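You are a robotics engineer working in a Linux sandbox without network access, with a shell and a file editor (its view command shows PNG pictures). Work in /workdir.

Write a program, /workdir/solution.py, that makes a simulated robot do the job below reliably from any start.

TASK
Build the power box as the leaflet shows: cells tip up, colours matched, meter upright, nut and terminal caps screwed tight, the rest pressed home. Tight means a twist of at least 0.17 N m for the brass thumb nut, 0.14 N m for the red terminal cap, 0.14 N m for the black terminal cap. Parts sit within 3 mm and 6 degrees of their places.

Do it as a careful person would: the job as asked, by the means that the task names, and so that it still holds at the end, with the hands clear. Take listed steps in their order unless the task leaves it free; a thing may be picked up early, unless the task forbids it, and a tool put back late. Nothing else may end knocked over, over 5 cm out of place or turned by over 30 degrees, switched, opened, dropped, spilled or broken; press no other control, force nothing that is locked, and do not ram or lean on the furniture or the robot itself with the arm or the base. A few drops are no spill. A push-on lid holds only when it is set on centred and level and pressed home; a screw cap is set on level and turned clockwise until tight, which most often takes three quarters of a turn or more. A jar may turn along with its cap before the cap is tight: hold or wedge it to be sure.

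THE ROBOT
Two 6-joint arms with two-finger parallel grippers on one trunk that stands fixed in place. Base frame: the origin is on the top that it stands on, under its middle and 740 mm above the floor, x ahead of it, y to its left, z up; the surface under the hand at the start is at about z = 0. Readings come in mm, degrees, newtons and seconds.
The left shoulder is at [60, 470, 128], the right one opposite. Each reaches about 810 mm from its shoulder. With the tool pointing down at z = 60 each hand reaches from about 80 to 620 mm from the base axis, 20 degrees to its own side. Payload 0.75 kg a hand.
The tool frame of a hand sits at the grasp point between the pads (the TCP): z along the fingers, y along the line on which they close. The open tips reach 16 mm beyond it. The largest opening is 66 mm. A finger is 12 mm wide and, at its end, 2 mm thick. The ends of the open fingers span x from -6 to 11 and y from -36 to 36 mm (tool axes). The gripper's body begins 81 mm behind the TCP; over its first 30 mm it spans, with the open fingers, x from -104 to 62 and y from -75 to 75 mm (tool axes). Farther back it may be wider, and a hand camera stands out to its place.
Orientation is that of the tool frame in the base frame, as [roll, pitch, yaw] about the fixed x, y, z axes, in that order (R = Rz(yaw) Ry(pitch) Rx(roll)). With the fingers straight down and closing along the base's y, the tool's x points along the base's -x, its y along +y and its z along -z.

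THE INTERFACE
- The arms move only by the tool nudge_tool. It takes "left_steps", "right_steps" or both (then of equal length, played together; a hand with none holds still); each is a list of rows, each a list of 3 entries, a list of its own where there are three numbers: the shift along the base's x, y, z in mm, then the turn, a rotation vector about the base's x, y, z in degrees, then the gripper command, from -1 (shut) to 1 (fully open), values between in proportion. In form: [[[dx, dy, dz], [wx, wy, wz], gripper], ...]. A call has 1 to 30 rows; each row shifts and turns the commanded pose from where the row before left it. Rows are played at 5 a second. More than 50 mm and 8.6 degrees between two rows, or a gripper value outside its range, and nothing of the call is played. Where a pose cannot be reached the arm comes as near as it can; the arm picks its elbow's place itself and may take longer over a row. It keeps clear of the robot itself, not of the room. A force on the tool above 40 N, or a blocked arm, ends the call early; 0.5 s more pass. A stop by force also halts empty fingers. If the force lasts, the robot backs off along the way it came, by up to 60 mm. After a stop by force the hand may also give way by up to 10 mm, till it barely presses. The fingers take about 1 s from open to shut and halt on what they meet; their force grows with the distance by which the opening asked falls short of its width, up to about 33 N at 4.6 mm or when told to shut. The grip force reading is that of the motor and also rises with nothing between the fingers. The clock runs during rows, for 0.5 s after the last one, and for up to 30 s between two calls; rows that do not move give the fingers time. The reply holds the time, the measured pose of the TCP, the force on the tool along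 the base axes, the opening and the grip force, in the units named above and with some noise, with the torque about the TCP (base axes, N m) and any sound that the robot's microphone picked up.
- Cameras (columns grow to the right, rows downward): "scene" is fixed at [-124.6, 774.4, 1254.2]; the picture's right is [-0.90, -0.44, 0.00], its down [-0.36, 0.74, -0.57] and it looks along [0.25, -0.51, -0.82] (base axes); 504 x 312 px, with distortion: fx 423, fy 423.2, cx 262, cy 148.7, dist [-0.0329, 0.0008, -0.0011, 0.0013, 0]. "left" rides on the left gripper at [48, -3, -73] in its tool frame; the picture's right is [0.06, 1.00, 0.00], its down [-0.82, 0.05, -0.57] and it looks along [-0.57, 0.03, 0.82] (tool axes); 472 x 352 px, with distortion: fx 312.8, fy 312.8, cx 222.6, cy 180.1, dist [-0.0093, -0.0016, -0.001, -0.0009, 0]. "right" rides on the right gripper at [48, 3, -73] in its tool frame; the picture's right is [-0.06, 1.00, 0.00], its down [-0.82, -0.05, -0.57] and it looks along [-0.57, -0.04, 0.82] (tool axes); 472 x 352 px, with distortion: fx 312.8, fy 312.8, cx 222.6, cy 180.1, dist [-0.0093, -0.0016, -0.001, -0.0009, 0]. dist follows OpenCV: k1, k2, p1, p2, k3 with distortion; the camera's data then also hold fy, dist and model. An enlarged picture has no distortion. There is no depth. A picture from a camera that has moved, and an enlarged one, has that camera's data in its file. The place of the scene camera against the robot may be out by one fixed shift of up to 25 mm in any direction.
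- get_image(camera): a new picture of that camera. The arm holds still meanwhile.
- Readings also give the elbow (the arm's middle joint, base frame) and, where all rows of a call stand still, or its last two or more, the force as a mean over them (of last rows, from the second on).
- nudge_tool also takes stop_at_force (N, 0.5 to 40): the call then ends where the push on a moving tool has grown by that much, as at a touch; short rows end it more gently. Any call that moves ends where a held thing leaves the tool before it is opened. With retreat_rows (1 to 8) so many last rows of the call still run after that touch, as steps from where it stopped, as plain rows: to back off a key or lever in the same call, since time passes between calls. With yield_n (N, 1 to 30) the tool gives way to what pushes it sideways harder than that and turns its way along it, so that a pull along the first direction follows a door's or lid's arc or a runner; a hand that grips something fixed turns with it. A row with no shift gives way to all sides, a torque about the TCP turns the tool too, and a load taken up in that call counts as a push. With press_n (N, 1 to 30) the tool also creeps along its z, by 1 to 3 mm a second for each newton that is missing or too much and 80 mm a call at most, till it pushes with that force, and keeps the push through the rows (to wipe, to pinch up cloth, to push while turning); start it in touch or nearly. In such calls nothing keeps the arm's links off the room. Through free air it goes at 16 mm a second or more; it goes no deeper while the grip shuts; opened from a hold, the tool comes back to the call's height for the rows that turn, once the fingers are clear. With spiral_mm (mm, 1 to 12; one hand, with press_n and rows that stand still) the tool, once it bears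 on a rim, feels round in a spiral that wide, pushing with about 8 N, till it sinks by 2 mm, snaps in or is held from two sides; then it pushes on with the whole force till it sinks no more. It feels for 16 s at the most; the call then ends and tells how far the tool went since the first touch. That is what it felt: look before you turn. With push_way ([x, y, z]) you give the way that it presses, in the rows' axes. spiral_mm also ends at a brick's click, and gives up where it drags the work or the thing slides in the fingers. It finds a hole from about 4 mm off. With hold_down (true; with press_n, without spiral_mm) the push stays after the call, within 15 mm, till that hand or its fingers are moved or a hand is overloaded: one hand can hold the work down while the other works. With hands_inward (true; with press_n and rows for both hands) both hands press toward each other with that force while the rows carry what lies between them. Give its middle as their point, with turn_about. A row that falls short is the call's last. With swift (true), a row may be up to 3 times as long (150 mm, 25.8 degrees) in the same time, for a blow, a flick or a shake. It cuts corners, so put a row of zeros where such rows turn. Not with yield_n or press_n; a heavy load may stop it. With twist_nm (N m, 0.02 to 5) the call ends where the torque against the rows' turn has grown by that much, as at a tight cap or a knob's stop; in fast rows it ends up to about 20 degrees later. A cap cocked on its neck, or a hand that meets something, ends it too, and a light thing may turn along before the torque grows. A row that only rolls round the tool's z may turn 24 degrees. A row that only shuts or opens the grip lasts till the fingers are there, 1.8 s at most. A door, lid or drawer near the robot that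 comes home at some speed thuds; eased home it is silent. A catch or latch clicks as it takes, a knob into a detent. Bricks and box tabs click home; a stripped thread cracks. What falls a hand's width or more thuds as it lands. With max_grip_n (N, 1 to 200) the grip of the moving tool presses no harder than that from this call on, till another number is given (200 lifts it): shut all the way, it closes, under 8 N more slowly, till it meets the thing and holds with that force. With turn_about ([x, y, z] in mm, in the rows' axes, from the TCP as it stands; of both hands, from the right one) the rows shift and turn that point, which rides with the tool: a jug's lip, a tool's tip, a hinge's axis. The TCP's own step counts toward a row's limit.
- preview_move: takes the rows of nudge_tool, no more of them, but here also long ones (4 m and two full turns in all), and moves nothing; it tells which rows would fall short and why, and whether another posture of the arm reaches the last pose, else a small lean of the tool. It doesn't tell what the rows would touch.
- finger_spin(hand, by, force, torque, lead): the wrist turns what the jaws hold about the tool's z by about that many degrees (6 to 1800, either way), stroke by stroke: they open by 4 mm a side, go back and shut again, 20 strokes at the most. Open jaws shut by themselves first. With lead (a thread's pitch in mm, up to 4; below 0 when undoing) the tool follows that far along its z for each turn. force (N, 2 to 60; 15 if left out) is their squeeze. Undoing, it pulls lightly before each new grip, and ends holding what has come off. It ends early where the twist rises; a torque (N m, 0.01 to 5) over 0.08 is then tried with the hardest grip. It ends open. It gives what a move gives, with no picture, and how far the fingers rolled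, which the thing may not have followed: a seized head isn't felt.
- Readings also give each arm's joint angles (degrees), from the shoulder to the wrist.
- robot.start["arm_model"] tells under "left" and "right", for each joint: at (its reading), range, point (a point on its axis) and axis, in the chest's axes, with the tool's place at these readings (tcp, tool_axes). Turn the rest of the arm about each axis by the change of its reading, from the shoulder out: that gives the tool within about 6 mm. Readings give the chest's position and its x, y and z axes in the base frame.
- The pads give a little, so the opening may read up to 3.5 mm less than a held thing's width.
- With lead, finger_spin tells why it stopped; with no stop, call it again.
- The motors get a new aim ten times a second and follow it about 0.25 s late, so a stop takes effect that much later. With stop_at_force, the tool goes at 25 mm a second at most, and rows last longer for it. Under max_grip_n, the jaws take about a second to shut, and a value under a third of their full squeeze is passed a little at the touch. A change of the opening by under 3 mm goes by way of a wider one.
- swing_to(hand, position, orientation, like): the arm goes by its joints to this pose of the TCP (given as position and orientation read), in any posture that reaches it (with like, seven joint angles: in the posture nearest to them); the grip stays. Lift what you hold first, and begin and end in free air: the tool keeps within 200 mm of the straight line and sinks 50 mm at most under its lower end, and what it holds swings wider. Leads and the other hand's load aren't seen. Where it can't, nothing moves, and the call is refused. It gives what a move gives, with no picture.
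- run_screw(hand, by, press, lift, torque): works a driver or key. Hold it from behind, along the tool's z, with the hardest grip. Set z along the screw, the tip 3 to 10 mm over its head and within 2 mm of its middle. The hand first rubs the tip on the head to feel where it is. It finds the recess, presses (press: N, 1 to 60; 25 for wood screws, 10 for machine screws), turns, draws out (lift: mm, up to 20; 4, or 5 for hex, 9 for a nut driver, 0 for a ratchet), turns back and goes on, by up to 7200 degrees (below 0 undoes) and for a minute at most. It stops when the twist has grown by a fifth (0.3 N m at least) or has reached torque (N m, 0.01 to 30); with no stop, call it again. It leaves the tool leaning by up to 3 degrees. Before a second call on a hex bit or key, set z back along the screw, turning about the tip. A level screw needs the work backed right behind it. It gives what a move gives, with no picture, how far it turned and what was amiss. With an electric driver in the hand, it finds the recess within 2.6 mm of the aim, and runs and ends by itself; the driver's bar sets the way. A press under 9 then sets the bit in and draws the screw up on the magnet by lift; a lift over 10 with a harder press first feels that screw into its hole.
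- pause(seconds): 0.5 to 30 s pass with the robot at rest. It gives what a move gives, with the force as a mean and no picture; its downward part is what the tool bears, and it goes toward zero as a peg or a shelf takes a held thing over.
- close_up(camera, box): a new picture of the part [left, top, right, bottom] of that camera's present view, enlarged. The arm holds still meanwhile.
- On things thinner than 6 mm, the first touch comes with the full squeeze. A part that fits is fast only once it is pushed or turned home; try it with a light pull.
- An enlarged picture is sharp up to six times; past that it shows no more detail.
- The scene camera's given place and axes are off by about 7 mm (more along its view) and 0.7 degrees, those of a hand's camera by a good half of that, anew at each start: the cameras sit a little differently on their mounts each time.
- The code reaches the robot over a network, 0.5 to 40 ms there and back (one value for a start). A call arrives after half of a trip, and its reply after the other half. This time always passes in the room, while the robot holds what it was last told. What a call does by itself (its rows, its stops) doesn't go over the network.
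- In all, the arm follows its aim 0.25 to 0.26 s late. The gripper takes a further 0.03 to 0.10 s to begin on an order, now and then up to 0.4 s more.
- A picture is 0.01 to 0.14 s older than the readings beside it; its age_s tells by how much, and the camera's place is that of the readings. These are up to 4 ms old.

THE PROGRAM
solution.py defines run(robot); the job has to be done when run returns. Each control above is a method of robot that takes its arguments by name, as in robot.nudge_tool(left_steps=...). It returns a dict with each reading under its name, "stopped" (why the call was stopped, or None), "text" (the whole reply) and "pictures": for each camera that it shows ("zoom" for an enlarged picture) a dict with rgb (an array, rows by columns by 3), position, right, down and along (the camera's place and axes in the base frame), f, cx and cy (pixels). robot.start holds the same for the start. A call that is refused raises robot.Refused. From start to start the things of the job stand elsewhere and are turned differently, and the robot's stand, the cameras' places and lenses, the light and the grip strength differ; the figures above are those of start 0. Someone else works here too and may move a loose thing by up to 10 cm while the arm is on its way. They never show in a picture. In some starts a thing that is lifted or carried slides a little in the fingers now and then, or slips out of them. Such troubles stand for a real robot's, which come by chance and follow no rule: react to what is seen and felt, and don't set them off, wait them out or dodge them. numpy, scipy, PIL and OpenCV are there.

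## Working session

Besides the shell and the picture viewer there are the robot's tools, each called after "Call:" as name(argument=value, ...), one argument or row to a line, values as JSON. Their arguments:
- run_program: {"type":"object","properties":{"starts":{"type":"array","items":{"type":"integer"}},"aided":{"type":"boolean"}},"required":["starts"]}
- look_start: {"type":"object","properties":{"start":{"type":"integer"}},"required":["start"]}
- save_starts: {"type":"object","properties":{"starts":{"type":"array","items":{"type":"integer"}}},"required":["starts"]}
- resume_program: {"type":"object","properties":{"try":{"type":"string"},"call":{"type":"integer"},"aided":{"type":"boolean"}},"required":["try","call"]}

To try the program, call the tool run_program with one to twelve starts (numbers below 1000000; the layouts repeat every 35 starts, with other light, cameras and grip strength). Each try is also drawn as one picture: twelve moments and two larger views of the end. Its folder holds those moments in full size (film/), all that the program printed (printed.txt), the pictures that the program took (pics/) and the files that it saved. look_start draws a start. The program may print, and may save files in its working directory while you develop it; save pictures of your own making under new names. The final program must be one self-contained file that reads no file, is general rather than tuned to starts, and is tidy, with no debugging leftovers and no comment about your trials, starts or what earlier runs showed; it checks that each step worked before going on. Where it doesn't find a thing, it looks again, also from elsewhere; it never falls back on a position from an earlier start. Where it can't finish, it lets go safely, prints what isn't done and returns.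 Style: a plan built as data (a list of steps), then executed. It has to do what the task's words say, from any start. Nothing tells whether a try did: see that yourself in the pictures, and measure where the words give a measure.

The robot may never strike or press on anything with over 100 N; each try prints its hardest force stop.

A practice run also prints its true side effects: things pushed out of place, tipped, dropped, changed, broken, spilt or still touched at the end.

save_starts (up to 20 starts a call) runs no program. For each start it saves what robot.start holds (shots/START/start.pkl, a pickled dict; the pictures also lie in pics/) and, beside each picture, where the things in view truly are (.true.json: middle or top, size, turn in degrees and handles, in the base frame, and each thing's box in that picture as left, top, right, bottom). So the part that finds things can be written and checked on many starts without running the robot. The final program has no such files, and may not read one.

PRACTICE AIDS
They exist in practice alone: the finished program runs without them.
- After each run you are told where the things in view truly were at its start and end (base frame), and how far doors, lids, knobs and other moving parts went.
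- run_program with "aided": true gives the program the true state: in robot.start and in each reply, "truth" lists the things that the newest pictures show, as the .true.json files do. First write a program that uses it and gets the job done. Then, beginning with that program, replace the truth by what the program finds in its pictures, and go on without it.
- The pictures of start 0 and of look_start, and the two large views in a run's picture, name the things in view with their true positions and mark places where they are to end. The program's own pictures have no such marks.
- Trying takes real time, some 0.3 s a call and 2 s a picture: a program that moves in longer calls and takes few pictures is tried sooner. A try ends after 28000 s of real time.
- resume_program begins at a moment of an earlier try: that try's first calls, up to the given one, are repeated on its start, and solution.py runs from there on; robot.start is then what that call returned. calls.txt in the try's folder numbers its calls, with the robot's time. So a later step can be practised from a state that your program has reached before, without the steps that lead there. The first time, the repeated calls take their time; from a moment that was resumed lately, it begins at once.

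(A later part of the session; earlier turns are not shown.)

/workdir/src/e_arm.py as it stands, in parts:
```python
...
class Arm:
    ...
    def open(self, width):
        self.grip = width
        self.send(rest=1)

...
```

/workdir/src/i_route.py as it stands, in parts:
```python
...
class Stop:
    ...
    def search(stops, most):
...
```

View /tmp/a.png

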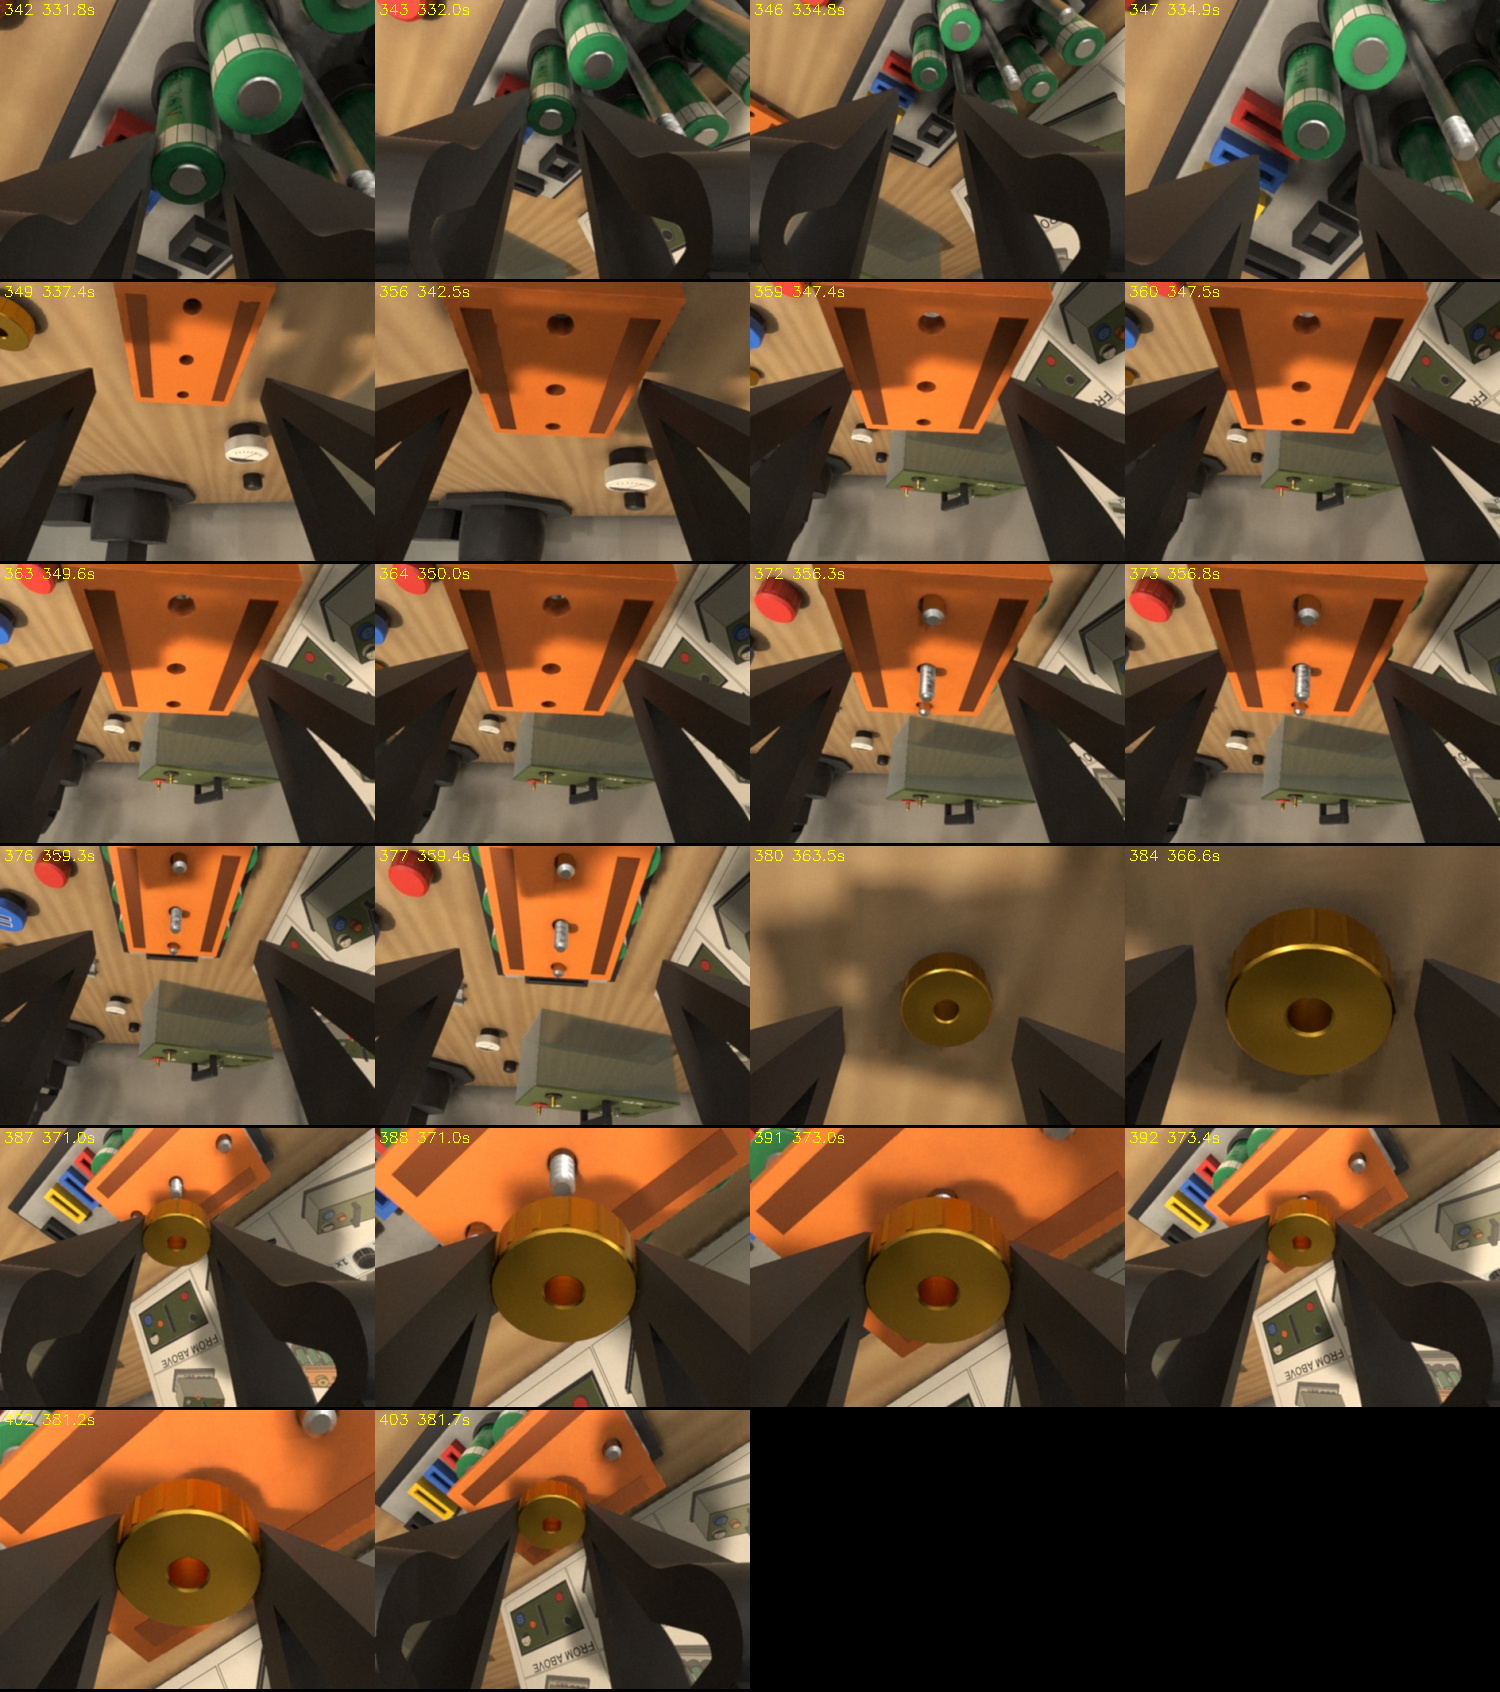

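```bash
cd /workdir && cat src/j_find.py src/k_scout.py
```

```text
# ---------------------------------------------------------------- finding things in pictures

def among(*colours):
    """A table that tells of each paint whether it is one of these."""
    return np.isin(np.arange(UNSEEN + 1), [PAINTS.index(colour) for colour in colours])


def paint_credits():
    """By paint expected (last row: just outside a thing) and paint seen: the credit won and the credit at stake."""
    won, stake = np.eye(UNSEEN + 2, UNSEEN + 1), np.ones((UNSEEN + 2, UNSEEN + 1))
    for expected, seen, credit in ((GREEN, OLIVE, 0.9), (BLACK, WHITE, 0.6), (WHITE, BLACK, 0.4), (WHITE, CARD, 0.5),
                                   (RED, ORANGE, 0.3), (ORANGE, RED, 0.3), (ORANGE, YELLOW, 0.3), (YELLOW, ORANGE, 0.4),
                                   (BLUE, BLACK, 0.6), (GREEN, BLACK, 0.4), (OLIVE, BLACK, 0.4), (CARD, WOOD, 0.3),
                                   (GREEN, CARD, 0.4)):
        won[PAINTS.index(expected), PAINTS.index(seen)] = credit
    stake[:PAINTS.index(BLACK), PAINTS.index(WHITE)] = 0.3  # glints and lettering
    stake[-1] = 0.6 * ~GROUND
    won[UNSEEN], stake[UNSEEN] = 0.5 * among(*NEUTRAL), 0.5  # bare metal
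    stake[:, UNSEEN] = 0
    return won, stake


GROUND = among(WOOD, CARD)
SHADES = {GREY: (), BLACK: (BLUE,), None: (), OLIVE: (OLIVE, GREEN), ORANGE: (ORANGE, RED)}
CREDIT, STAKE = paint_credits()
MIRROR_CREDIT = CREDIT + 0.5 * np.outer([*among(WHITE), 0], among(WOOD))  # polished faces show the table
FACE = square(0, 32, 0.5)
Patch = namedtuple("Patch", "colours pixel area cut")
Match = namedtuple("Match", "T score share")


def white_balance(views):
    """The gains that give the table top, which fills most of the views, its own colour."""
    rgb = np.concatenate([view.smooth[::5, ::5][view.hidden[::5, ::5] == 0] for view in views])
    light, hue = tone(rgb)[:, 0], tone(rgb)[:, 1:]
    wood = (hue > [0.12, 0.26]).all(1) & (light > 4)
    for width in (0.12, 0.07):
        wood = (norm(hue - np.median(hue[wood], 0)) < width) & (light > 4)
    return WOOD / np.median(rgb[wood & (light >= np.percentile(light[wood], 40))], 0)


def grown(mask, pixels):
    return cv2.dilate(mask.astype(np.uint8), cv2.getStructuringElement(cv2.MORPH_ELLIPSE, (2 * pixels + 1,) * 2)) > 0


class Chart:
    """A view sorted by paint, from which the things that are known get struck."""

    def __init__(self, view, known=()):
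        self.view, self.eye = view, view.camera[:3, 3]
        self.paints = np.where(view.hidden, UNSEEN, paint(view.smooth * view.arm.gains)).astype(np.uint8)
        self.fringe = grown(np.pad(view.hidden[1:-1, 1:-1], 1, constant_values=1), 3)
        for shape, T in known:
            self.strike(shape, T)

    def at(self, pixels):
        return cv2.remap(self.paints, pixels.astype(np.float32), None, cv2.INTER_NEAREST, borderValue=UNSEEN)

    def strike(self, shape, T):
        """Blanks a thing out; of one so large that a part may lie on it, only the paints that may be its own."""
        corners = self.view.project(apply(T, shape.corners))
        (left, top), (right, bottom) = np.clip([corners.min(0) - 9, corners.max(0) + 9], 0, self.view.size).astype(int)
        part = self.paints[top:bottom, left:right]
        if not part.size:
            return
        rays = self.view.rays(np.dstack(np.meshgrid(range(left, right, 2), range(top, bottom, 2))) + 0.5)
        depth, hit, _ = shape.cast(apply(inv(T), self.eye), rays.reshape(-1, 3) @ T[:3, :3])
        for colour in {prism.colour for prism in shape.prisms} - {CARD}:
            covered = np.isfinite(depth) & np.array([prism.colour == colour for prism in shape.prisms])[hit]
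            covered = cv2.resize(covered.reshape(rays.shape[:2]).astype(np.uint8), part.shape[::-1])
            own = among(*NEUTRAL, *SHADES.get(colour, PAINTS) if shape.radius > 45 else PAINTS)
            part[grown(covered, int(1.5 + 2 * self.view.scale(T[:3, 3]))) & own[part]] = UNSEEN

    def patches(self, colours):
        """Each patch of these colours: its middle pixel, its area in square mm, and whether the view cuts it."""
        mask = cv2.erode(among(*colours)[self.paints].astype(np.uint8), np.ones((2, 2)))
        bridge = int(1 + 3 * self.view.scale(self.view.on_level(self.view.size / 2, 20)))
        v, u = np.nonzero(mask)
        owner = cv2.connectedComponents(grown(mask, bridge).astype(np.uint8))[1][v, u] - 1
        counts = np.bincount(owner)
        middles = np.column_stack([np.bincount(owner, u), np.bincount(owner, v)]) / counts[:, None] - 0.5
        return [Patch(colours, pixel, count / self.view.scale(self.view.on_level(pixel, 20)) ** 2, cut > 0.03 * count)
                for pixel, count, cut in zip(middles, counts, np.bincount(owner, self.fringe[v, u]))]

    def match(self, shape, T, reach, patch=None):
        """Slides a body by up to reach mm to where its paints agree best, after laying its marks on a patch.
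        Gives the pose, the agreement from 0 to 1, and the share of the body that is in view."""
        view, middle = self.view, apply(T, shape.middle)
        scale, centre = view.scale(middle), view.project(middle)
        stride = max(1.0, shape.radius * scale / 17)
        half, slack = int(1.2 * shape.radius * scale / stride) + 5, int(reach * scale / stride) + 1
        if not np.all(np.abs(centre - view.size / 2) < view.size / 2 + half * stride / 2):
            return Match(T, 0.0, 0.0)
        grid = square(centre, half, stride)
        depth, colour, _ = render([(shape, T)], self.eye, view.rays(grid.reshape(-1, 2)))
        inside, expected = np.isfinite(depth).reshape(grid.shape[:2]), paint(colour).reshape(grid.shape[:2])
        expected[grown(inside, 5) & ~grown(inside, 1)] = UNSEEN + 1
        marked = among(*patch.colours)[np.minimum(expected, UNSEEN)] if patch else inside
        if not marked.any():
            return Match(T, 0.0, 0.0)
        centre = centre + patch.pixel - grid[marked].mean(0) if patch else centre
        counted = expected != UNSEEN
        seen = np.lib.stride_tricks.sliding_window_view(self.at(square(centre, half + slack, stride)), inside.shape)
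        pairs = expected[counted].astype(np.intp) * (UNSEEN + 1) + seen[:, :, counted]
        credit = MIRROR_CREDIT if shape is CHARGER else CREDIT
        scores = credit.take(pairs).sum(-1) / (STAKE.take(pairs).sum(-1) + 0.1 * inside.sum())
        row, column = np.unravel_index(scores.argmax(), scores.shape)
        place = view.on_level(centre + (np.array([column, row]) - slack) * stride, middle[2])
        return Match(shift(*(place - middle)) @ T, 1.1 * scores.max(), np.mean(seen[row, column][inside] != UNSEEN))


def guesses(charts, kind, patch, floors):
    """The poses of a part whose paints best explain a patch of the first chart, each with what speaks against it beforehand."""
    matches = []
    for (rank, R), floor in itertools.product(enumerate(kind.rests), floors):
        place = charts[0].view.on_level(patch.pixel, apply(kind.resting(R, 0, 0, floor), kind.shape.middle)[2])
        doubt = 0.03 * rank + 0.02 * floors.index(floor) * (len(charts) == 1)
        for yaw in range(0, kind.period if abs(R[2, 2]) > 0.5 else 360, 10 if kind.shape.radius > 45 else 15):
            match = charts[0].match(kind.shape, kind.resting(rz(yaw) @ R, *place[:2], floor), kind.shape.radius / 5, patch)
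            score = np.mean([match.score] + [chart.match(kind.shape, match.T, 4).score for chart in charts[1:]])
            matches.append(((rank, floor, yaw // 60), (score - 2 * doubt, doubt, match.T)))
    best, rivals = dict(sorted(matches, key=lambda entry: entry[1][0])), Counter()
    for (rank, _, _), (score, doubt, T) in sorted(best.items(), key=lambda entry: -entry[1][0]):
        yield score - 0.05 * rivals[rank] - 0.005 * sum(rivals.values()), doubt, kind, T
        rivals[rank] += 1


def examine(charts, kind, T, others, reach=4.0, uneven=False):
    """Fits a part of this kind near a pose and scores how well its paints and edges agree.
    Seen from several sides, it may also lie askew or at another height."""
    views, shape, matches = [chart.view for chart in charts], kind.shape, []
    tilt = 3 if uneven or np.abs(T[2, :3]).max() < 0.996 else 1
    trials = [(slid(views[0], shape, T, far, others)[0], spread((8 + reach, 8 + reach, 0.7 * tilt), (tilt, tilt, 12)), 0.0)
              for far in np.arange(reach, 0, -5)]
    if len(views) > 1:
        ray = views[0].camera[:3, 3] - apply(T, shape.middle)
        start = max((shift(*ray * rise / ray[2]) @ trials[0][0] for rise in range(-12, 25, 4)), key=lambda raised: sum(
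            chart.match(shape, raised, 2).score + slid(chart.view, shape, raised, 3, others)[1] for chart in charts[1:]))
        trials += [(moved(start, shape.middle, np.array([0, 0, 0, *lean, 0])), spread(15, 15), 0.04)
                   for lean in ((0, 0), (18, 0), (-18, 0), (0, 18), (0, -18))]
    for start, prior, doubt in trials:
        found = fit(views, shape, T, prior, others, reaches=(14, 10, 6, 3) if doubt else (10, 6, 3), start=start, pitch=5)
        if kind.dial and found.score > 0.2:
            found = fit(views, shape, dialled(views[0], kind, found.T), prior, others, reaches=(5, 3), pitch=5)
        edges = found.score if len(views) == 1 else np.mean(
            [fit([view], shape, found.T, spread(0.5, 0.3), others, reaches=(5, 3), pitch=5).score for view in views])
        paints, share = np.mean([chart.match(shape, found.T, 0)[1:] for chart in charts], 0)
        DBG.setdefault("alt", []).append((kind.name, found.T, paints, edges, share))  #DBG
        sunk = max(0.0, -4 - apply(found.T, shape.creases(10)[:, :3])[:, 2].min())
        matches.append(Match(found.T, 0.4 * paints + 0.6 * edges - doubt - sunk / 60, share))
    return max(matches, key=lambda match: match.score)


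def fine_print(rgb):
    """The small detail of a picture of a face, which outlasts shadows and glare."""
    tones = tone(cv2.GaussianBlur(rgb, (0, 0), 1.4))
    return np.clip((tones - cv2.GaussianBlur(tones, (0, 0), 4)) * np.float32([1, 2, 1]), -0.3, 0.3) * (norm(FACE) < 14.5)[..., None]


@functools.lru_cache
def dial_marks(kind):
    """The points of a dial's face, the turns that it may have, and its fine print after each."""
    face = np.dstack([FACE, np.full(FACE.shape[:2], kind.shape.high[2])]).reshape(-1, 3)
    marks = fine_print(kind.dial.colours[kind.dial.cast(1e4 * EZ, face - 1e4 * EZ)[1].reshape(FACE.shape[:2])])
    turns = [rz(turn - kind.period / 2) for turn in range(0, kind.period, 2)]
    return face, turns, np.array([sample(marks, 2 * (FACE[3:-3, 3:-3] @ R[:2, :2] - FACE[0, 0])) for R in turns])


def dialled(view, kind, T):
    """The pose of a round part, turned till the marks on its face lie where the view shows them."""
    face, turns, marks = dial_marks(kind)
    pixels = view.project(apply(T, face))
    seen = fine_print(sample(view.smooth, pixels.reshape(FACE.shape))) * view.shows(pixels).reshape(*FACE.shape[:2], 1)
    windows = np.lib.stride_tricks.sliding_window_view(seen, marks.shape[1:]).reshape(-1, marks[0].size)
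    return T @ pose(turns[(windows @ marks.reshape(len(marks), -1).T).max(0).argmax()])


def identify(bench, charts, kinds, patch, others):
    """The part and pose that best explain a patch of the first chart; None if there is none."""
    floors = bench.floors(charts[0].view, patch.pixel)
    options = sorted((guess for kind in kinds for guess in guesses(charts, kind, patch, [*kind.perches, *floors])),
                     key=lambda guess: -guess[0])
    things = []
    for score, doubt, kind, T in options[:min(6 * len(kinds), 11)]:
        if score > max(0.3, options[0][0] - 0.33):
            found = examine(charts, kind, T, others, uneven=bench.uneven(T[:3, 3]))
            things.append(Thing(kind, found.T, found.score * (0.45 + 0.55 * found.share) - doubt))
    return max(things, key=lambda thing: thing.score, default=None)


def leads(chart, kinds):
    """The patches that lie on the table and could be parts of these kinds, each with the kinds that suit it."""
    found = []
    for colours in sorted({colours for kind in kinds for colours in kind.marks}, key=lambda colours: (BLACK in colours, -len(colours))):
        for patch in chart.patches(colours):
            place = chart.view.on_level(patch.pixel, 20)
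            suited = [kind for kind in kinds if colours in kind.marks and 0.06 < patch.area / kind.shape.radius ** 2 < 3.5
                      and (patch.area > 6000 if kind.shape.radius > 100 else not patch.cut)]
            around = chart.at(square(patch.pixel, 6, (20 + patch.area ** 0.5) * chart.view.scale(place) / 6))
            foreign = np.sum(~GROUND[around] & (around != UNSEEN))
            if suited and foreign < max(3 * GROUND[around].sum(), 0.2 * around.size) and norm(TABLE - place).min() < 150:
                found.append((patch, suited))
    return found


def clash(a, b):
    """Whether two things claim the same place."""
    margin = 4 if a.kind in SMALL and b.kind in SMALL else 20 * (a.kind is b.kind)
    return any(p.shape.distance(apply(inv(p.T), [q.middle]))[0] < margin for p, q in ((a, b), (b, a))
               if (p.shape is TRAY) == (q.shape is TRAY))


def spot_base(chart):
    """The base, told by its row of red, blue and yellow sockets; None where it does not show."""
    reds, blues, yellows = ([chart.view.on_level(patch.pixel, 34) for patch in chart.patches([colour]) if 60 < patch.area < 1800]
                            for colour in (RED, BLUE, YELLOW))
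    matches = [chart.match(BASE, pose(rz(heading(yellow - red) + turn), blue) @ shift(-27, 27, -34), 10)
               for red, blue, yellow in itertools.product(reds, blues, yellows)
               if 28 < norm(yellow - red) < 58 and norm((red + yellow) / 2 - blue) < 10 for turn in range(-20, 21, 5)]
    best = max((m for m in matches if m.score > 0.6 and m.share > 0.4), key=lambda m: m.score, default=None)
    return best and best.T


# ---------------------------------------------------------------- looking around

TABLE = np.array([(x, y, 15.0) for x in range(20, 631, 30) for y in range(-740, 561, 30)
                  if 130 < min(math.hypot(x - s[0], y - s[1]) for s in SHOULDER.values()) < 690 and math.hypot(x, y) > 70])
MAP_STEP = 8
MAP = np.moveaxis(np.mgrid[-80:780:MAP_STEP, -900:760:MAP_STEP, :1][..., 0], 0, -1).astype(float)
SMALL = [kind for kind in KINDS.values() if kind.shape.radius < 100]
SURE, LIKELY, PLAUSIBLE = 0.63, 0.5, 0.42


class Scout:
    """Keeps the bench's list of things up to date. Stock tells how many there are of each kind."""

    def __init__(self, bench, stock):
        self.bench, self.arms, self.stock = bench, bench.arms, stock
        self.outlooks = {arm: self.list_outlooks(arm) for arm in self.arms}
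        self.refuted, self.misses = [], Counter()

    @staticmethod
    def list_outlooks(arm):
        """Joint positions to look from, the camera's place at each, and which cells of the table it sees well."""
        points = itertools.product((120, 240, 360, 480), arm.side * np.arange(0, 661, 110), [0])
< truncated lines 246-265 >
...max(choices, key=lambda choice: choice[0])
            if gain <= least:
                return
            q, eye, sees = (column[best] for column in self.outlooks[arm])
            stations.append(eye)
            if self.visit(arm, q):
                wanted[sees] = 0
                yield arm.look()

    def visit(self, arm, q, opening=WIDEST):
        arm.grip = opening
        try:
            self.bench.travel(arm, q, rest=1)
        except Failed:
            return False
        return True

    def calibrate(self):
        """Finds the base and calibrates both arms on it; gives the views of the table that were taken."""
        stations, base = [], None
        for view in itertools.chain(*(self.tour(norm(TABLE - [330, 0, 0]) < reach, stations) for reach in (220, 400, 900))):
            view.arm.gains = white_balance([view])
            base = spot_base(Chart(view))
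            if base is not None:
                break
        else:
            raise Failed("the base was not found")
        close, views = [], []
        for arm in sorted(self.arms, key=lambda arm: arm.parked):
            options = arm.gazes(base[:3, 3] + 20 * EZ, (330, 420, 520), (10, 25, 40, 55))[0]
            options, chosen, whole = options[np.abs(options[:, 5]) < 120], [arm.q], []
            for _ in range(5):
                chosen.append(options[np.argmax(np.min([norm((options - q) * [2, 2, 1, 1, 1, 0.6]) for q in chosen], 0))])
            for q, opening in zip(sorted(chosen[1:], key=lambda q: -q[5] * arm.q[5]), (WIDEST, 30, WIDEST, WIDEST, WIDEST)):
                if not self.visit(arm, q, opening):
                    continue
                if opening < WIDEST:
                    whole.append(arm.look())
                    arm.open(WIDEST)
                whole.append(arm.look())
                arm.gains = white_balance(whole)
                spotted = spot_base(Chart(whole[-1]))
                base = base if spotted is None else spotted
                close.append((arm.look(base[:3, 3] + 30 * EZ, 240), base))
            reconcile(arm, whole)
            calibrate_mount(arm, whole)
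            views += whole
        base = calibrate_joints(self.arms, [s for s in (sight_base(view, T, True) for view, T in close) if s], base)
        base = calibrate_joints(self.arms, [s for s in (sight_base(view, base, False) for view, _ in close) if s], base)
        LOG("calib", DBG["calib"], PS(base))  #DBG
        self.bench.things = [Thing(KINDS["base"], base)]
        return [view.arm.adopt(view) for view in views]

    def map_table(self, views):
        """Takes the table's ends for walls, what hides its far side for propped leaflets, and other strangers for heaps."""
        bench, known = self.bench, self.certain()
        space = MAP + np.multiply.outer([0, 20, 40], EZ)[:, None, None]
        paints = np.array([Chart(view, known).at(view.project(np.vstack(space))) for view in views])
        seen, wood, card = (mask.sum(0).reshape(space.shape[:3]) for mask in (paints != UNSEEN, among(WOOD)[paints], among(CARD)[paints]))
        parts = np.vstack([ROBOT_BODY] + [apply(thing.T, thing.shape.cloud) for thing in bench.things
                                          if thing.score > LIKELY or thing.kind not in SMALL])
        explained = cKDTree(parts[:, :2]).query(MAP[..., :2], distance_upper_bound=14)[0] < 14
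        regions = ndimage.label(ndimage.binary_opening(wood[0] > 0.1 * seen[0]))[0]
        table = regions == np.bincount(regions[regions > 0]).argmax()
        bench.low[1], bench.high[0] = min(MAP[table, 1].min(), -570), max(MAP[table, 0].max(), 650)
        for arm in self.arms:
            arm.wall = max(arm.wall, (arm.side * (MAP[table, 1] - SHOULDER[arm.hand][1])).max())
        beyond = ~ndimage.binary_fill_holes(table | explained)
        beyond = beyond[tuple(ndimage.distance_transform_edt((seen[0] == 0) & ~explained, return_indices=True)[1])]
        beyond = ndimage.binary_opening(beyond & (MAP[..., 0] > 430), np.ones((2, 2)))
        height = 2.5 * (MAP[..., 0] - np.maximum.accumulate(np.where(beyond, 0, MAP[..., 0])))
        heaps = ndimage.binary_opening((wood + 0.6 * card < 0.34 * seen) & ~explained & ~beyond, np.ones((1, 2, 2)))
        heaps[2] &= heaps[1]
        clutter = np.vstack([(MAP + height[..., None] * EZ)[beyond & (height < 290)], space[heaps] + 10 * EZ])
        bench.clutter = clutter[(clutter[:, 0] > 0) & (bench.indoors(clutter) > 0)]
        perches = [apply(thing.T, thing.shape.cloud) for thing in bench.things if thing.kind.perches]
        bench.doubtful = np.vstack([MAP[~table & ~explained], *perches])

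    def take_stock(self):
        self.map_table(self.calibrate() + self.survey(self.stock, 3))
        for thing in self.bench.things:
            rolls = thing.kind.round and thing.shape is not CELL and thing.T[2, 2] < 0.9
            thing.plain = thing.shape.radius > 45 or (thing.score >= SURE and not rolls and not self.bench.uneven(thing.T[:3, 3]))

    def ranked(self, name):
        """The things of a kind that are most likely the real ones."""
        return sorted(self.bench.named(name), key=lambda thing: -thing.score)[:self.stock.get(name, 4)]

    def certain(self, *without):
        return [(thing.shape, thing.T) for thing in self.bench.standing(*without)
                if thing.score >= (SURE if thing.kind in SMALL else PLAUSIBLE) and thing in self.ranked(thing.kind.name)]

    def lenience(self, kind):
        """How much less is asked of a sighting after the whole table has shown nothing better."""
        return 0.04 * min(self.misses[kind.name], 3)

    def enter(self, thing):
        """Lists a thing that was seen, unless a better sighting claims its place."""
        if thing and thing.score >= PLAUSIBLE - self.lenience(thing.kind):
            thing.score -= 0.08 * sum(other.kind is thing.kind and clash(other, thing) for other in self.refuted)
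            rivals = [other for other in self.bench.standing() if clash(other, thing)]
            weight = {other: other.score + (other.kind not in SMALL) for other in [thing, *rivals]}
            if max(weight, key=weight.get) is thing:
                self.bench.things = [other for other in self.bench.things if other not in rivals] + [thing]

    def scan(self, view):
        """Lists what a view shows. Small parts are told apart in enlarged pictures."""
        bench, tried = self.bench, []
        for kind in (KINDS["hood"], KINDS["tray"]):
            if not any(thing.score > 0.9 for thing in bench.named(kind.name)):
                known = [body for body in self.certain() if body[0] is not kind.shape]
                chart = Chart(view, known)
                for patch, kinds in leads(chart, [kind]):
                    self.enter(identify(bench, [chart], kinds, patch, known))

        def fresh(chart):
            for patch, kinds in leads(chart, SMALL):
                place = chart.view.on_level(patch.pixel, 20)
                if chart.at(patch.pixel[None, None])[0, 0] != UNSEEN and not any(
                        colours == patch.colours and norm(place - other) < 12 for colours, other in tried):
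                    yield patch, kinds, place

        for _, _, centre in fresh(Chart(view, self.certain())):
            chart = Chart(view.arm.look(centre, 140), self.certain())
            for patch, kinds, place in fresh(chart):
                tried.append((patch.colours, place))
                thing = identify(bench, [chart], kinds, patch, self.certain())
                self.enter(thing)
                if thing and thing.score >= SURE:
                    chart.strike(thing.shape, thing.T)

    def survey(self, names, laps, near=None):
        """Looks around, first near a place if one is given, till all parts of these kinds have been seen; gives the views."""
        def missing(level):
            return [name for name in names if sum(thing.score >= level for thing in self.bench.named(name)) < self.stock[name]]

        stations, views, everywhere = [], [], np.ones(len(TABLE), bool)
        rounds = [] if near is None else [norm(TABLE[:, :2] - near[:2]) < reach for reach in (120, 120, 220)]
        for cells in rounds + [everywhere] * laps:
            for view in self.tour(cells, stations):
                self.scan(view)
                views.append(view)
                if near is not None and not missing(SURE):
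                    break
            if not missing(LIKELY):
                break
        self.misses.update(missing(LIKELY))
        self.bench.things = [thing for thing in self.bench.things if thing in self.ranked(thing.kind.name) or thing.score >= SURE]
        LOG("survey", len(stations), ["%s %.2f %d,%d%s" % (t.kind.name, t.score, *t.middle[:2], " lying" * int(t.T[2, 2] < .9)) for t in self.bench.things if t.score < 1])  #DBG
        return views

    def circle(self, thing, others, carrier):
        """Charts of a part from above and from two sides. A carrier under it sets their cameras right."""
        bench, charts = self.bench, []
        arm = min(self.arms, key=lambda arm: norm(thing.middle - SHOULDER[arm.hand]) + 100 * arm.parked)
        q, cameras = arm.gazes(thing.middle, (280, 340, 400), range(-30, 46, 15))
        ways = unit(cameras[:, :3, 3] - thing.middle)
        blocked = [np.isfinite(render(others, (corner + thing.middle) / 2, ways)[0]) for corner in apply(thing.T, thing.shape.corners)]
        bother = 0.7 * np.mean(blocked, 0) + norm(cameras[:, :3, 3] - thing.middle) / 3000
        fresh, apart = ways[:, 2], np.ones(len(q))
        for _ in range(3):
            best = np.argmax(fresh - bother - np.abs(q - arm.q).max(1) / 1500)
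            fresh = apart = np.minimum(apart, np.minimum(norm(ways - ways[best]), 0.6))
            if self.visit(arm, q[best]):
                view = arm.look(thing.middle, 2 * thing.shape.radius + (110 if carrier else 60))
                if carrier:
                    found = fit([view], carrier.shape, carrier.T, spread(2, 0.5), bench.bodies(carrier), start=slid(view, carrier.shape, carrier.T, 6)[0])
                    view.camera = carrier.T @ inv(found.T) @ view.camera
                charts.append(Chart(view, others))
        if not charts:
            raise Failed(f"the {thing.kind.name} cannot be looked at")
        return charts

    def study(self, thing, carrier=None):
        """Learns for sure what a part is and how it lies. On a carrier it may be cocked."""
        others = self.certain(thing)
        charts = self.circle(thing, others, carrier)
        hints = [(0, Patch(PAINTS, charts[0].view.project(thing.middle), 0, False), [thing.kind])]
        hints += [(i, patch, kinds) for i, chart in enumerate(charts[:2])
                  for patch, kinds in leads(chart, SMALL if thing.score < SURE else [thing.kind])
                  if norm(chart.view.on_level(patch.pixel, thing.middle[2]) - thing.middle) < 35]
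        sightings = [identify(self.bench, charts[i:] + charts[:i], kinds, patch, others) for i, patch, kinds in hints]
        for way in range(0, 360, 60) if carrier else ():
            cocked = moved(thing.T, thing.shape.middle, np.array([0, 0, 8, *rz(way)[:, 0] * 35]))
            sightings.append(Thing(thing.kind, *examine(charts, thing.kind, cocked, others)[:2]))
        self.confirm(thing, charts, sightings, others)
        thing.plain = True

    def confirm(self, thing, charts, sightings, others, reach=4.0):
        """Gives a part the pose that fits the charts best, unless they show nothing or something else there."""
        before, found = thing.T, examine(charts, thing.kind, thing.T, others, reach)
        score = found.score + 0.06 if thing.plain or thing.kind not in SMALL else found.score * (0.45 + 0.55 * found.share)
        best = max((other for other in [Thing(thing.kind, found.T, score), *sightings] if other and norm(other.middle - thing.middle) < 40),
                   key=lambda other: other.score, default=Thing(thing.kind, before, 0.0))
        LOG("  locate" if thing.plain else "  STUDY", thing.kind.name, "view", charts[0].view.number, found.score, found.share, "known", thing.score, "best", best.kind.name, best.score, change_between(before, best.T, thing.shape.middle), PS(best.T))  #DBG
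        DBG["best"] = [FIT(chart.view, best.kind, best.T) for chart in charts] and best  #DBG
        if best.kind is not thing.kind or best.score < np.clip(1 - thing.score, 0.38, 0.47) - self.lenience(thing.kind):
            self.refuted += [thing] * (not thing.plain)
            raise Lost(thing, "is not where it was seen")
        alike = (best.T @ pose(rz(turn)) for turn in range(0, 360, thing.kind.period))
        thing.T, thing.score = min(alike, key=lambda T: norm(gap(before, T)[1])), max(thing.score, best.score, SURE)

    def search(self, name):
        """Looks the whole table over anew for a kind of part of which none is left in the list."""
        if self.misses[name] > 5:
            raise Failed(f"no {name} was found")
        self.bench.things = [thing for thing in self.bench.things
                             if thing.carrier or thing.kind not in SMALL or (thing.score >= SURE and self.misses[name] < 3)]
        self.survey([name], 2)

    def recover(self, thing):
        """Finds a thing again that is not where it was."""
        if thing.shape is BASE or (thing.shape is HOOD and thing.carrier):
            return self.follow_base(thing)
        self.bench.things = [other for other in self.bench.things if other is not thing]
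        self.survey([thing.kind.name], 1, thing.middle)

    def follow_base(self, carrier):
        """Finds the base with all that is built onto it, by the edges of the base or of its hood."""
        bench, stations = self.bench, []
        parts = [prism for thing in bench.things if thing.carrier is carrier for prism in thing.shape.placed(*thing.own[:3, 3])[:2]]
        whole = Shape(*carrier.shape.prisms, *parts)
        for reach in (100, 100, 150, 150, 250):
            for view in self.tour(norm(TABLE[:, :2] - carrier.T[:2, 3]) < reach, stations):
                chart = Chart(view)
                T = max((chart.match(whole, carrier.T @ pose(rz(turn)), 130) for turn in range(-48, 49, 6)),
                        key=lambda match: match.score).T
                close, others = view.arm.look(apply(T, whole.middle), 260), [(Shape(*parts), T)] if parts else []
                T = max((slid(close, carrier.shape, T @ pose(rz(turn)), 15, others) for turn in range(-6, 7, 2)),
                        key=lambda found: found[1])[0]
                found = fit([close], carrier.shape, T, spread((10, 10, 3), (0.3, 0.3, 3)), others, reaches=(8, 5, 3))
                LOG("follow", close.number, found.score, PS(found.T), "was", PS(carrier.T))  #DBG
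                if found.score > 0.4:
                    carrier.T = found.T
                    return
        raise Lost(carrier, "was not found again")
```

```bash
cd /workdir && cat > tw.py <<'EOF'
import glob,re,sys
for name in ('nut','red cap','black cap'):
    print(name)
    for f in sorted(sum([glob.glob(f'runs/{r}*/log.txt') for r in sys.argv[1:]],[])):
        cur=None;s=''
        for l in open(f):
            if '=====' in l: cur=l.split('=====')[1].strip().split(' ',1)[1]
            if cur!=name: continue
            m=re.search(r'\[(\S+) (\S+) (\S+) \| (\S+) (\S+) (\S+)\]',l)
            if ' SUNK ' in l: s+=f' t{m[3]}'
            if ' entered ' in l: s+=f' E({m[1]},{m[2]},{m[3]})'
            if 'TROUBLE' in l: s+=' !'
            if ' stroke ' in l: turned=re.search(r'turned (\S+)',l)[1]
        if s: print('  ',f[5:].split('/')[0].replace('start',''),s,'turned',turned)
EOF
./py tw.py 028 029 030 033 | awk '/^[a-z]/{n++} n==1 || /E.*E/ || /!/ || /^[a-z]/'
```

```text
nut
   028_100  t6.8 E(-0.7,-0.2,5.3) turned 6.2
   028_101  t8.9 E(-0.5,0.3,6.4) turned 6.12
   028_102  t8.2 E(1.6,-1.3,7.2) turned 6.17
   028_103  t13.6 t6.7 E(0.9,-0.2,6.6) turned 6.12
   028_104  t6.8 E(1.2,-0.1,6.9) turned 6.13
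   028_92  t7.0 E(-1.0,1.0,4.8) turned 6.18
   028_94  t5.9 E(0.5,-0.4,5.9) turned 6.09
   028_95  t12.2 t12.0 t11.7 t11.8 t6.2 E(1.6,-1.1,4.9) turned 6.72
   028_96  ! t8.0 E(-0.3,-0.3,5.7) turned 6.27
   028_97  t8.2 E(0.6,0.1,5.5) turned 6.12
   028_98  t8.4 E(0.1,-0.1,5.3) turned 6.15
   028_99  t11.0 t5.5 E(0.3,1.6,4.2) turned 6.13
   029_107  t5.7 E(0.5,0.8,5.0) turned 6.16
   029_108  t8.1 E(0.7,-0.6,5.2) turned 6.11
   029_109  t8.6 E(-0.5,1.4,4.6) turned 6.17
   029_113  t5.6 E(0.5,0.7,5.2) turned 6.11
   029_114  t8.3 E(-0.5,0.5,6.9) turned 6.13
   029_115  t8.1 E(-0.3,-0.5,5.5) turned 6.13
   029_116  t9.0 E(1.5,1.2,6.0) turned 6.12
   029_119  t7.8 E(-0.6,-0.3,5.4) turned 6.17
   029_124  t8.8 E(0.8,-0.0,6.6) turned 6.17
   029_127  t8.2 E(-0.5,0.4,7.1) turned 6.13
   029_134  t10.8 t7.8 E(0.3,1.5,4.0) turned 6.13
   029_138  t6.7 E(-0.0,0.5,5.9) turned 6.3
   030_140  t6.4 E(1.4,-1.7,6.4) turned 6.11
   030_141  t7.1 E(0.3,0.4,5.4) turned 6.23
   030_145  t9.0 E(-0.0,-0.4,6.5) turned 6.11
   030_146  t8.9 E(0.3,0.6,5.5) turned 6.24
   030_147  t8.7 E(0.4,0.7,7.7) turned 6.12
   030_152  t8.8 E(0.3,-0.0,5.9) turned 6.22
   030_153  t10.6 t7.9 E(-1.4,0.5,8.2) ! ! turned 7.25
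   030_154  t7.3 E(-0.5,-0.5,5.5) turned 6.28
   030_155  t8.5 E(0.6,-0.6,5.2) turned 6.08
   030_158  t7.1 E(-0.1,0.5,6.7) turned 6.14
   030_168  t8.0 E(0.9,0.4,5.2) turned 6.13
   030_173  t6.6 E(0.6,-0.0,6.8) turned 6.21
   033_177  t6.7 E(0.9,0.5,4.7) turned 6.13
   033_178  t5.3 E(0.5,-0.5,5.1) turned 6.17
   033_180  t5.9 E(0.4,-0.5,5.7) turned 6.26
   033_188  t8.7 E(-0.2,-0.2,5.4) turned 6.19
   033_189  ! t8.3 E(-0.5,-0.5,5.4) turned 6.19
   033_197  t13.9 t7.1 E(0.9,-0.8,6.7) turned 6.16
   033_198  t8.7 E(-0.2,-0.2,5.8) turned 6.11
   033_201  t14.6 t7.5 E(0.8,0.6,7.1) turned 6.09
   033_203  t9.2 E(-0.2,-0.1,5.9) turned 6.14
   033_204  t7.5 E(-0.3,0.4,5.4) turned 6.1
   033_208  t11.2 t12.4 t12.6 t10.7 t6.4 E(-1.1,0.4,5.7) turned 6.1
   033_223  t6.1 E(-0.5,0.1,7.3) turned 6.19
red cap
   033_189  ! t6.4 E(0.5,0.6,4.1) turned 4.02
black cap
   028_95  t6.6 E(-2.2,-1.6,7.7) t7.1 E(-2.0,-1.4,4.5) turned 4.0
   030_153  t6.3 E(0.3,-0.6,3.1) ! ! ! ! ! ! ! ! ! turned 0.9
```

```bash
cd /workdir && ./py tw.py 028 029 030 033 | awk '/^[a-z]/{n++} n>1' | sed 's/turned//; s/^ *0.._//' | awk '{printf "%s | ",$0}'
```

```text
red cap | 100  t8.4 E(1.4,0.7,5.0)  4.0 | 101  t6.0 E(0.5,-0.3,6.4)  4.03 | 102  t6.3 E(-0.0,0.1,7.0)  4.18 | 104  t7.5 E(0.1,-0.3,4.7)  4.01 | 94  t12.0 t12.1 t11.7 t11.8 t11.5 t5.9 E(2.3,-1.0,4.6)  4.01 | 95  t4.6 E(-0.8,-0.6,4.6)  4.13 | 96  t4.7 E(0.5,0.5,4.3)  4.0 | 97  t7.7 E(-0.8,-0.3,4.6)  3.99 | 98  t6.5 E(-1.0,-0.6,5.2)  4.05 | 107  t13.0 t13.1 t12.8 t12.8 t12.8 t12.9 t5.0 E(2.1,-1.3,4.5)  4.0 | 108  t8.0 E(0.2,-0.4,7.2)  4.06 | 109  t4.6 E(0.2,1.2,4.4)  4.16 | 113  t4.7 E(0.2,-0.3,5.4)  4.01 | 114  t7.8 E(0.2,-0.2,5.5)  4.0 | 115  t5.7 E(0.4,1.2,4.1)  4.01 | 116  t6.3 E(-0.0,-0.1,5.5)  4.0 | 119  t5.8 E(1.2,-0.2,5.5)  4.01 | 124  t13.8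 t12.6 t13.7 t10.0 t13.6 t12.4 t7.2 E(-1.9,-1.1,5.9)  4.05 | 127  t7.4 E(2.2,-1.7,4.8)  4.0 | 134  t10.5 t12.1 t13.3 t7.9 E(-0.2,-1.6,5.4)  4.04 | 140  t4.2 E(0.9,-0.3,3.5)  4.0 | 141  t4.5 E(0.3,-0.2,4.7)  4.01 | 145  t5.9 E(0.3,-0.3,4.0)  4.02 | 146  t8.1 E(0.3,-0.1,4.1)  4.05 | 147  t10.3 t5.5 E(1.7,-0.3,5.0)  4.04 | 152  t10.5 t7.1 E(-0.9,-0.6,4.4)  4.02 | 153  t5.3 E(-0.1,-0.8,3.6)  4.1 | 154  t4.4 E(0.8,-0.1,3.2)  4.03 | 155  t3.6 E(-0.4,0.8,4.3)  3.99 | 158  t7.0 E(1.3,-0.1,3.7)  4.02 | 168  t8.3 E(-0.6,-0.4,3.9)  4.03 | 173  t5.7 E(-0.5,-0.1,3.4)  4.02 | 178  t5.2 E(-0.8,-0.2,3.8)  4.03 | 180  t9.5 t5.1 E(1.2,-0.7,2.9)  4.04 | 188  t5.7 E(0.2,0.0,2.7)  4.09 | 189  ! t6.4 E(0.5,0.6,4.1)  4.02 | 197  t9.6 t10.1 t6.2 E(0.7,-0.5,3.5)  4.05 | 198  t3.7 E(0.6,-1.1,4.2)  3.98 | 201  t6.3 E(0.3,-0.0,3.0)  4.03 | 203  t9.9 t5.8 E(-0.7,-0.5,4.3)  4.0 | 204  t5.7 E(-0.1,-0.6,3.6)  4.0 | 208  t7.9 E(-0.5,-0.1,3.3)  4.0 | 223  t6.6 E(-0.9,-0.9,5.0)  4.05 | black cap | 100  t7.8 E(0.1,0.2,5.7)  4.09 | 101  t7.0 E(0.3,-0.1,3.4)  4.04 | 102  t13.0 t12.7 t12.5 t7.2 E(-1.9,-1.5,5.5)  4.03 | 104  t6.9 E(-1.1,-1.0,5.8)  4.02 | 94  t13.2 t13.0 t6.7 E(1.2,-0.6,6.7)  4.04 | 95  t6.6 E(-2.2,-1.6,7.7) t7.1 E(-2.0,-1.4,4.5)  4.0 | 96  t7.5 E(1.9,1.0,5.3)  4.01 | 97  t9.7 t6.8 E(-1.0,0.4,3.5)  3.99 | 98  t11.9 t8.3 E(-1.9,-1.4,5.4)  4.01 | 107  t4.1 E(-0.7,0.4,4.8)  4.07 | 108  t8.0 E(-1.4,0.0,3.8)  4.03 | 109  t8.4 E(-0.9,-1.5,6.0)  4.07 | 113  t6.6 E(-0.7,0.5,4.8)  4.01 | 114  t13.6 t8.4 E(-1.5,-1.4,6.2)  3.99 | 115  t11.2 t7.3 E(0.4,0.8,4.6)  4.0 | 116  t5.9 E(-0.1,0.1,3.8)  4.0 | 119  t7.1 E(-0.3,-0.3,3.3)  4.0 | 124  t5.4 E(1.9,-1.6,5.1)  3.99 | 127  t3.7 E(-0.7,-0.3,3.9)  3.99 | 134  t10.8 t7.8 E(0.2,-0.5,4.0)  4.01 | 140  t7.0 E(-0.5,-0.6,4.0)  4.05 | 141  t4.0 E(0.1,0.4,2.6)  3.99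 | 145  t6.7 E(-1.9,0.3,6.9)  4.02 | 146  t7.8 E(-0.2,0.3,4.6)  4.01 | 147  t9.6 t9.2 t9.6 t9.2 t4.5 E(2.0,-1.0,2.4)  4.01 | 152  t6.9 E(-0.7,0.6,5.1)  4.09 | 153  t6.3 E(0.3,-0.6,3.1) ! ! ! ! ! ! ! ! !  0.9 | 154  t10.2 t10.5 t10.2 t11.7 t7.1 E(0.9,0.7,4.5)  3.99 | 155  t4.4 E(-1.0,0.4,4.7)  3.99 | 158  t6.4 E(-0.1,0.1,2.6)  4.01 | 168  t7.2 E(-0.7,-0.7,6.1)  4.04 | 173  t10.3 t5.8 E(-0.4,-0.1,4.3)  4.07 | 178  t6.4 E(-0.3,0.4,3.5)  4.02 | 180  t11.4 t10.1 t11.2 t11.3 t11.2 t11.5 t9.1 t10.2 t12.1 t8.3 E(-0.5,-0.5,3.9)  4.0 | 188  t7.2 E(0.3,-0.1,5.0)  4.01 | 189  t6.8 E(0.4,-0.2,3.6)  4.02 | 197  t4.4 E(-1.3,-0.4,3.4)  4.02 | 198  t5.0 E(-0.9,0.8,2.5)  4.01 | 201  t6.0 E(0.6,0.0,3.9)  4.03 | 203  t6.8 E(0.5,-1.2,1.1)  4.04 | 204  t7.6 E(-0.1,-0.1,3.3)  4.03 | 208  t6.9 E(0.0,-0.7,3.8)  4.03 | 223  t8.1 E(0.1,0.0,4.3)  3.99 | 
```

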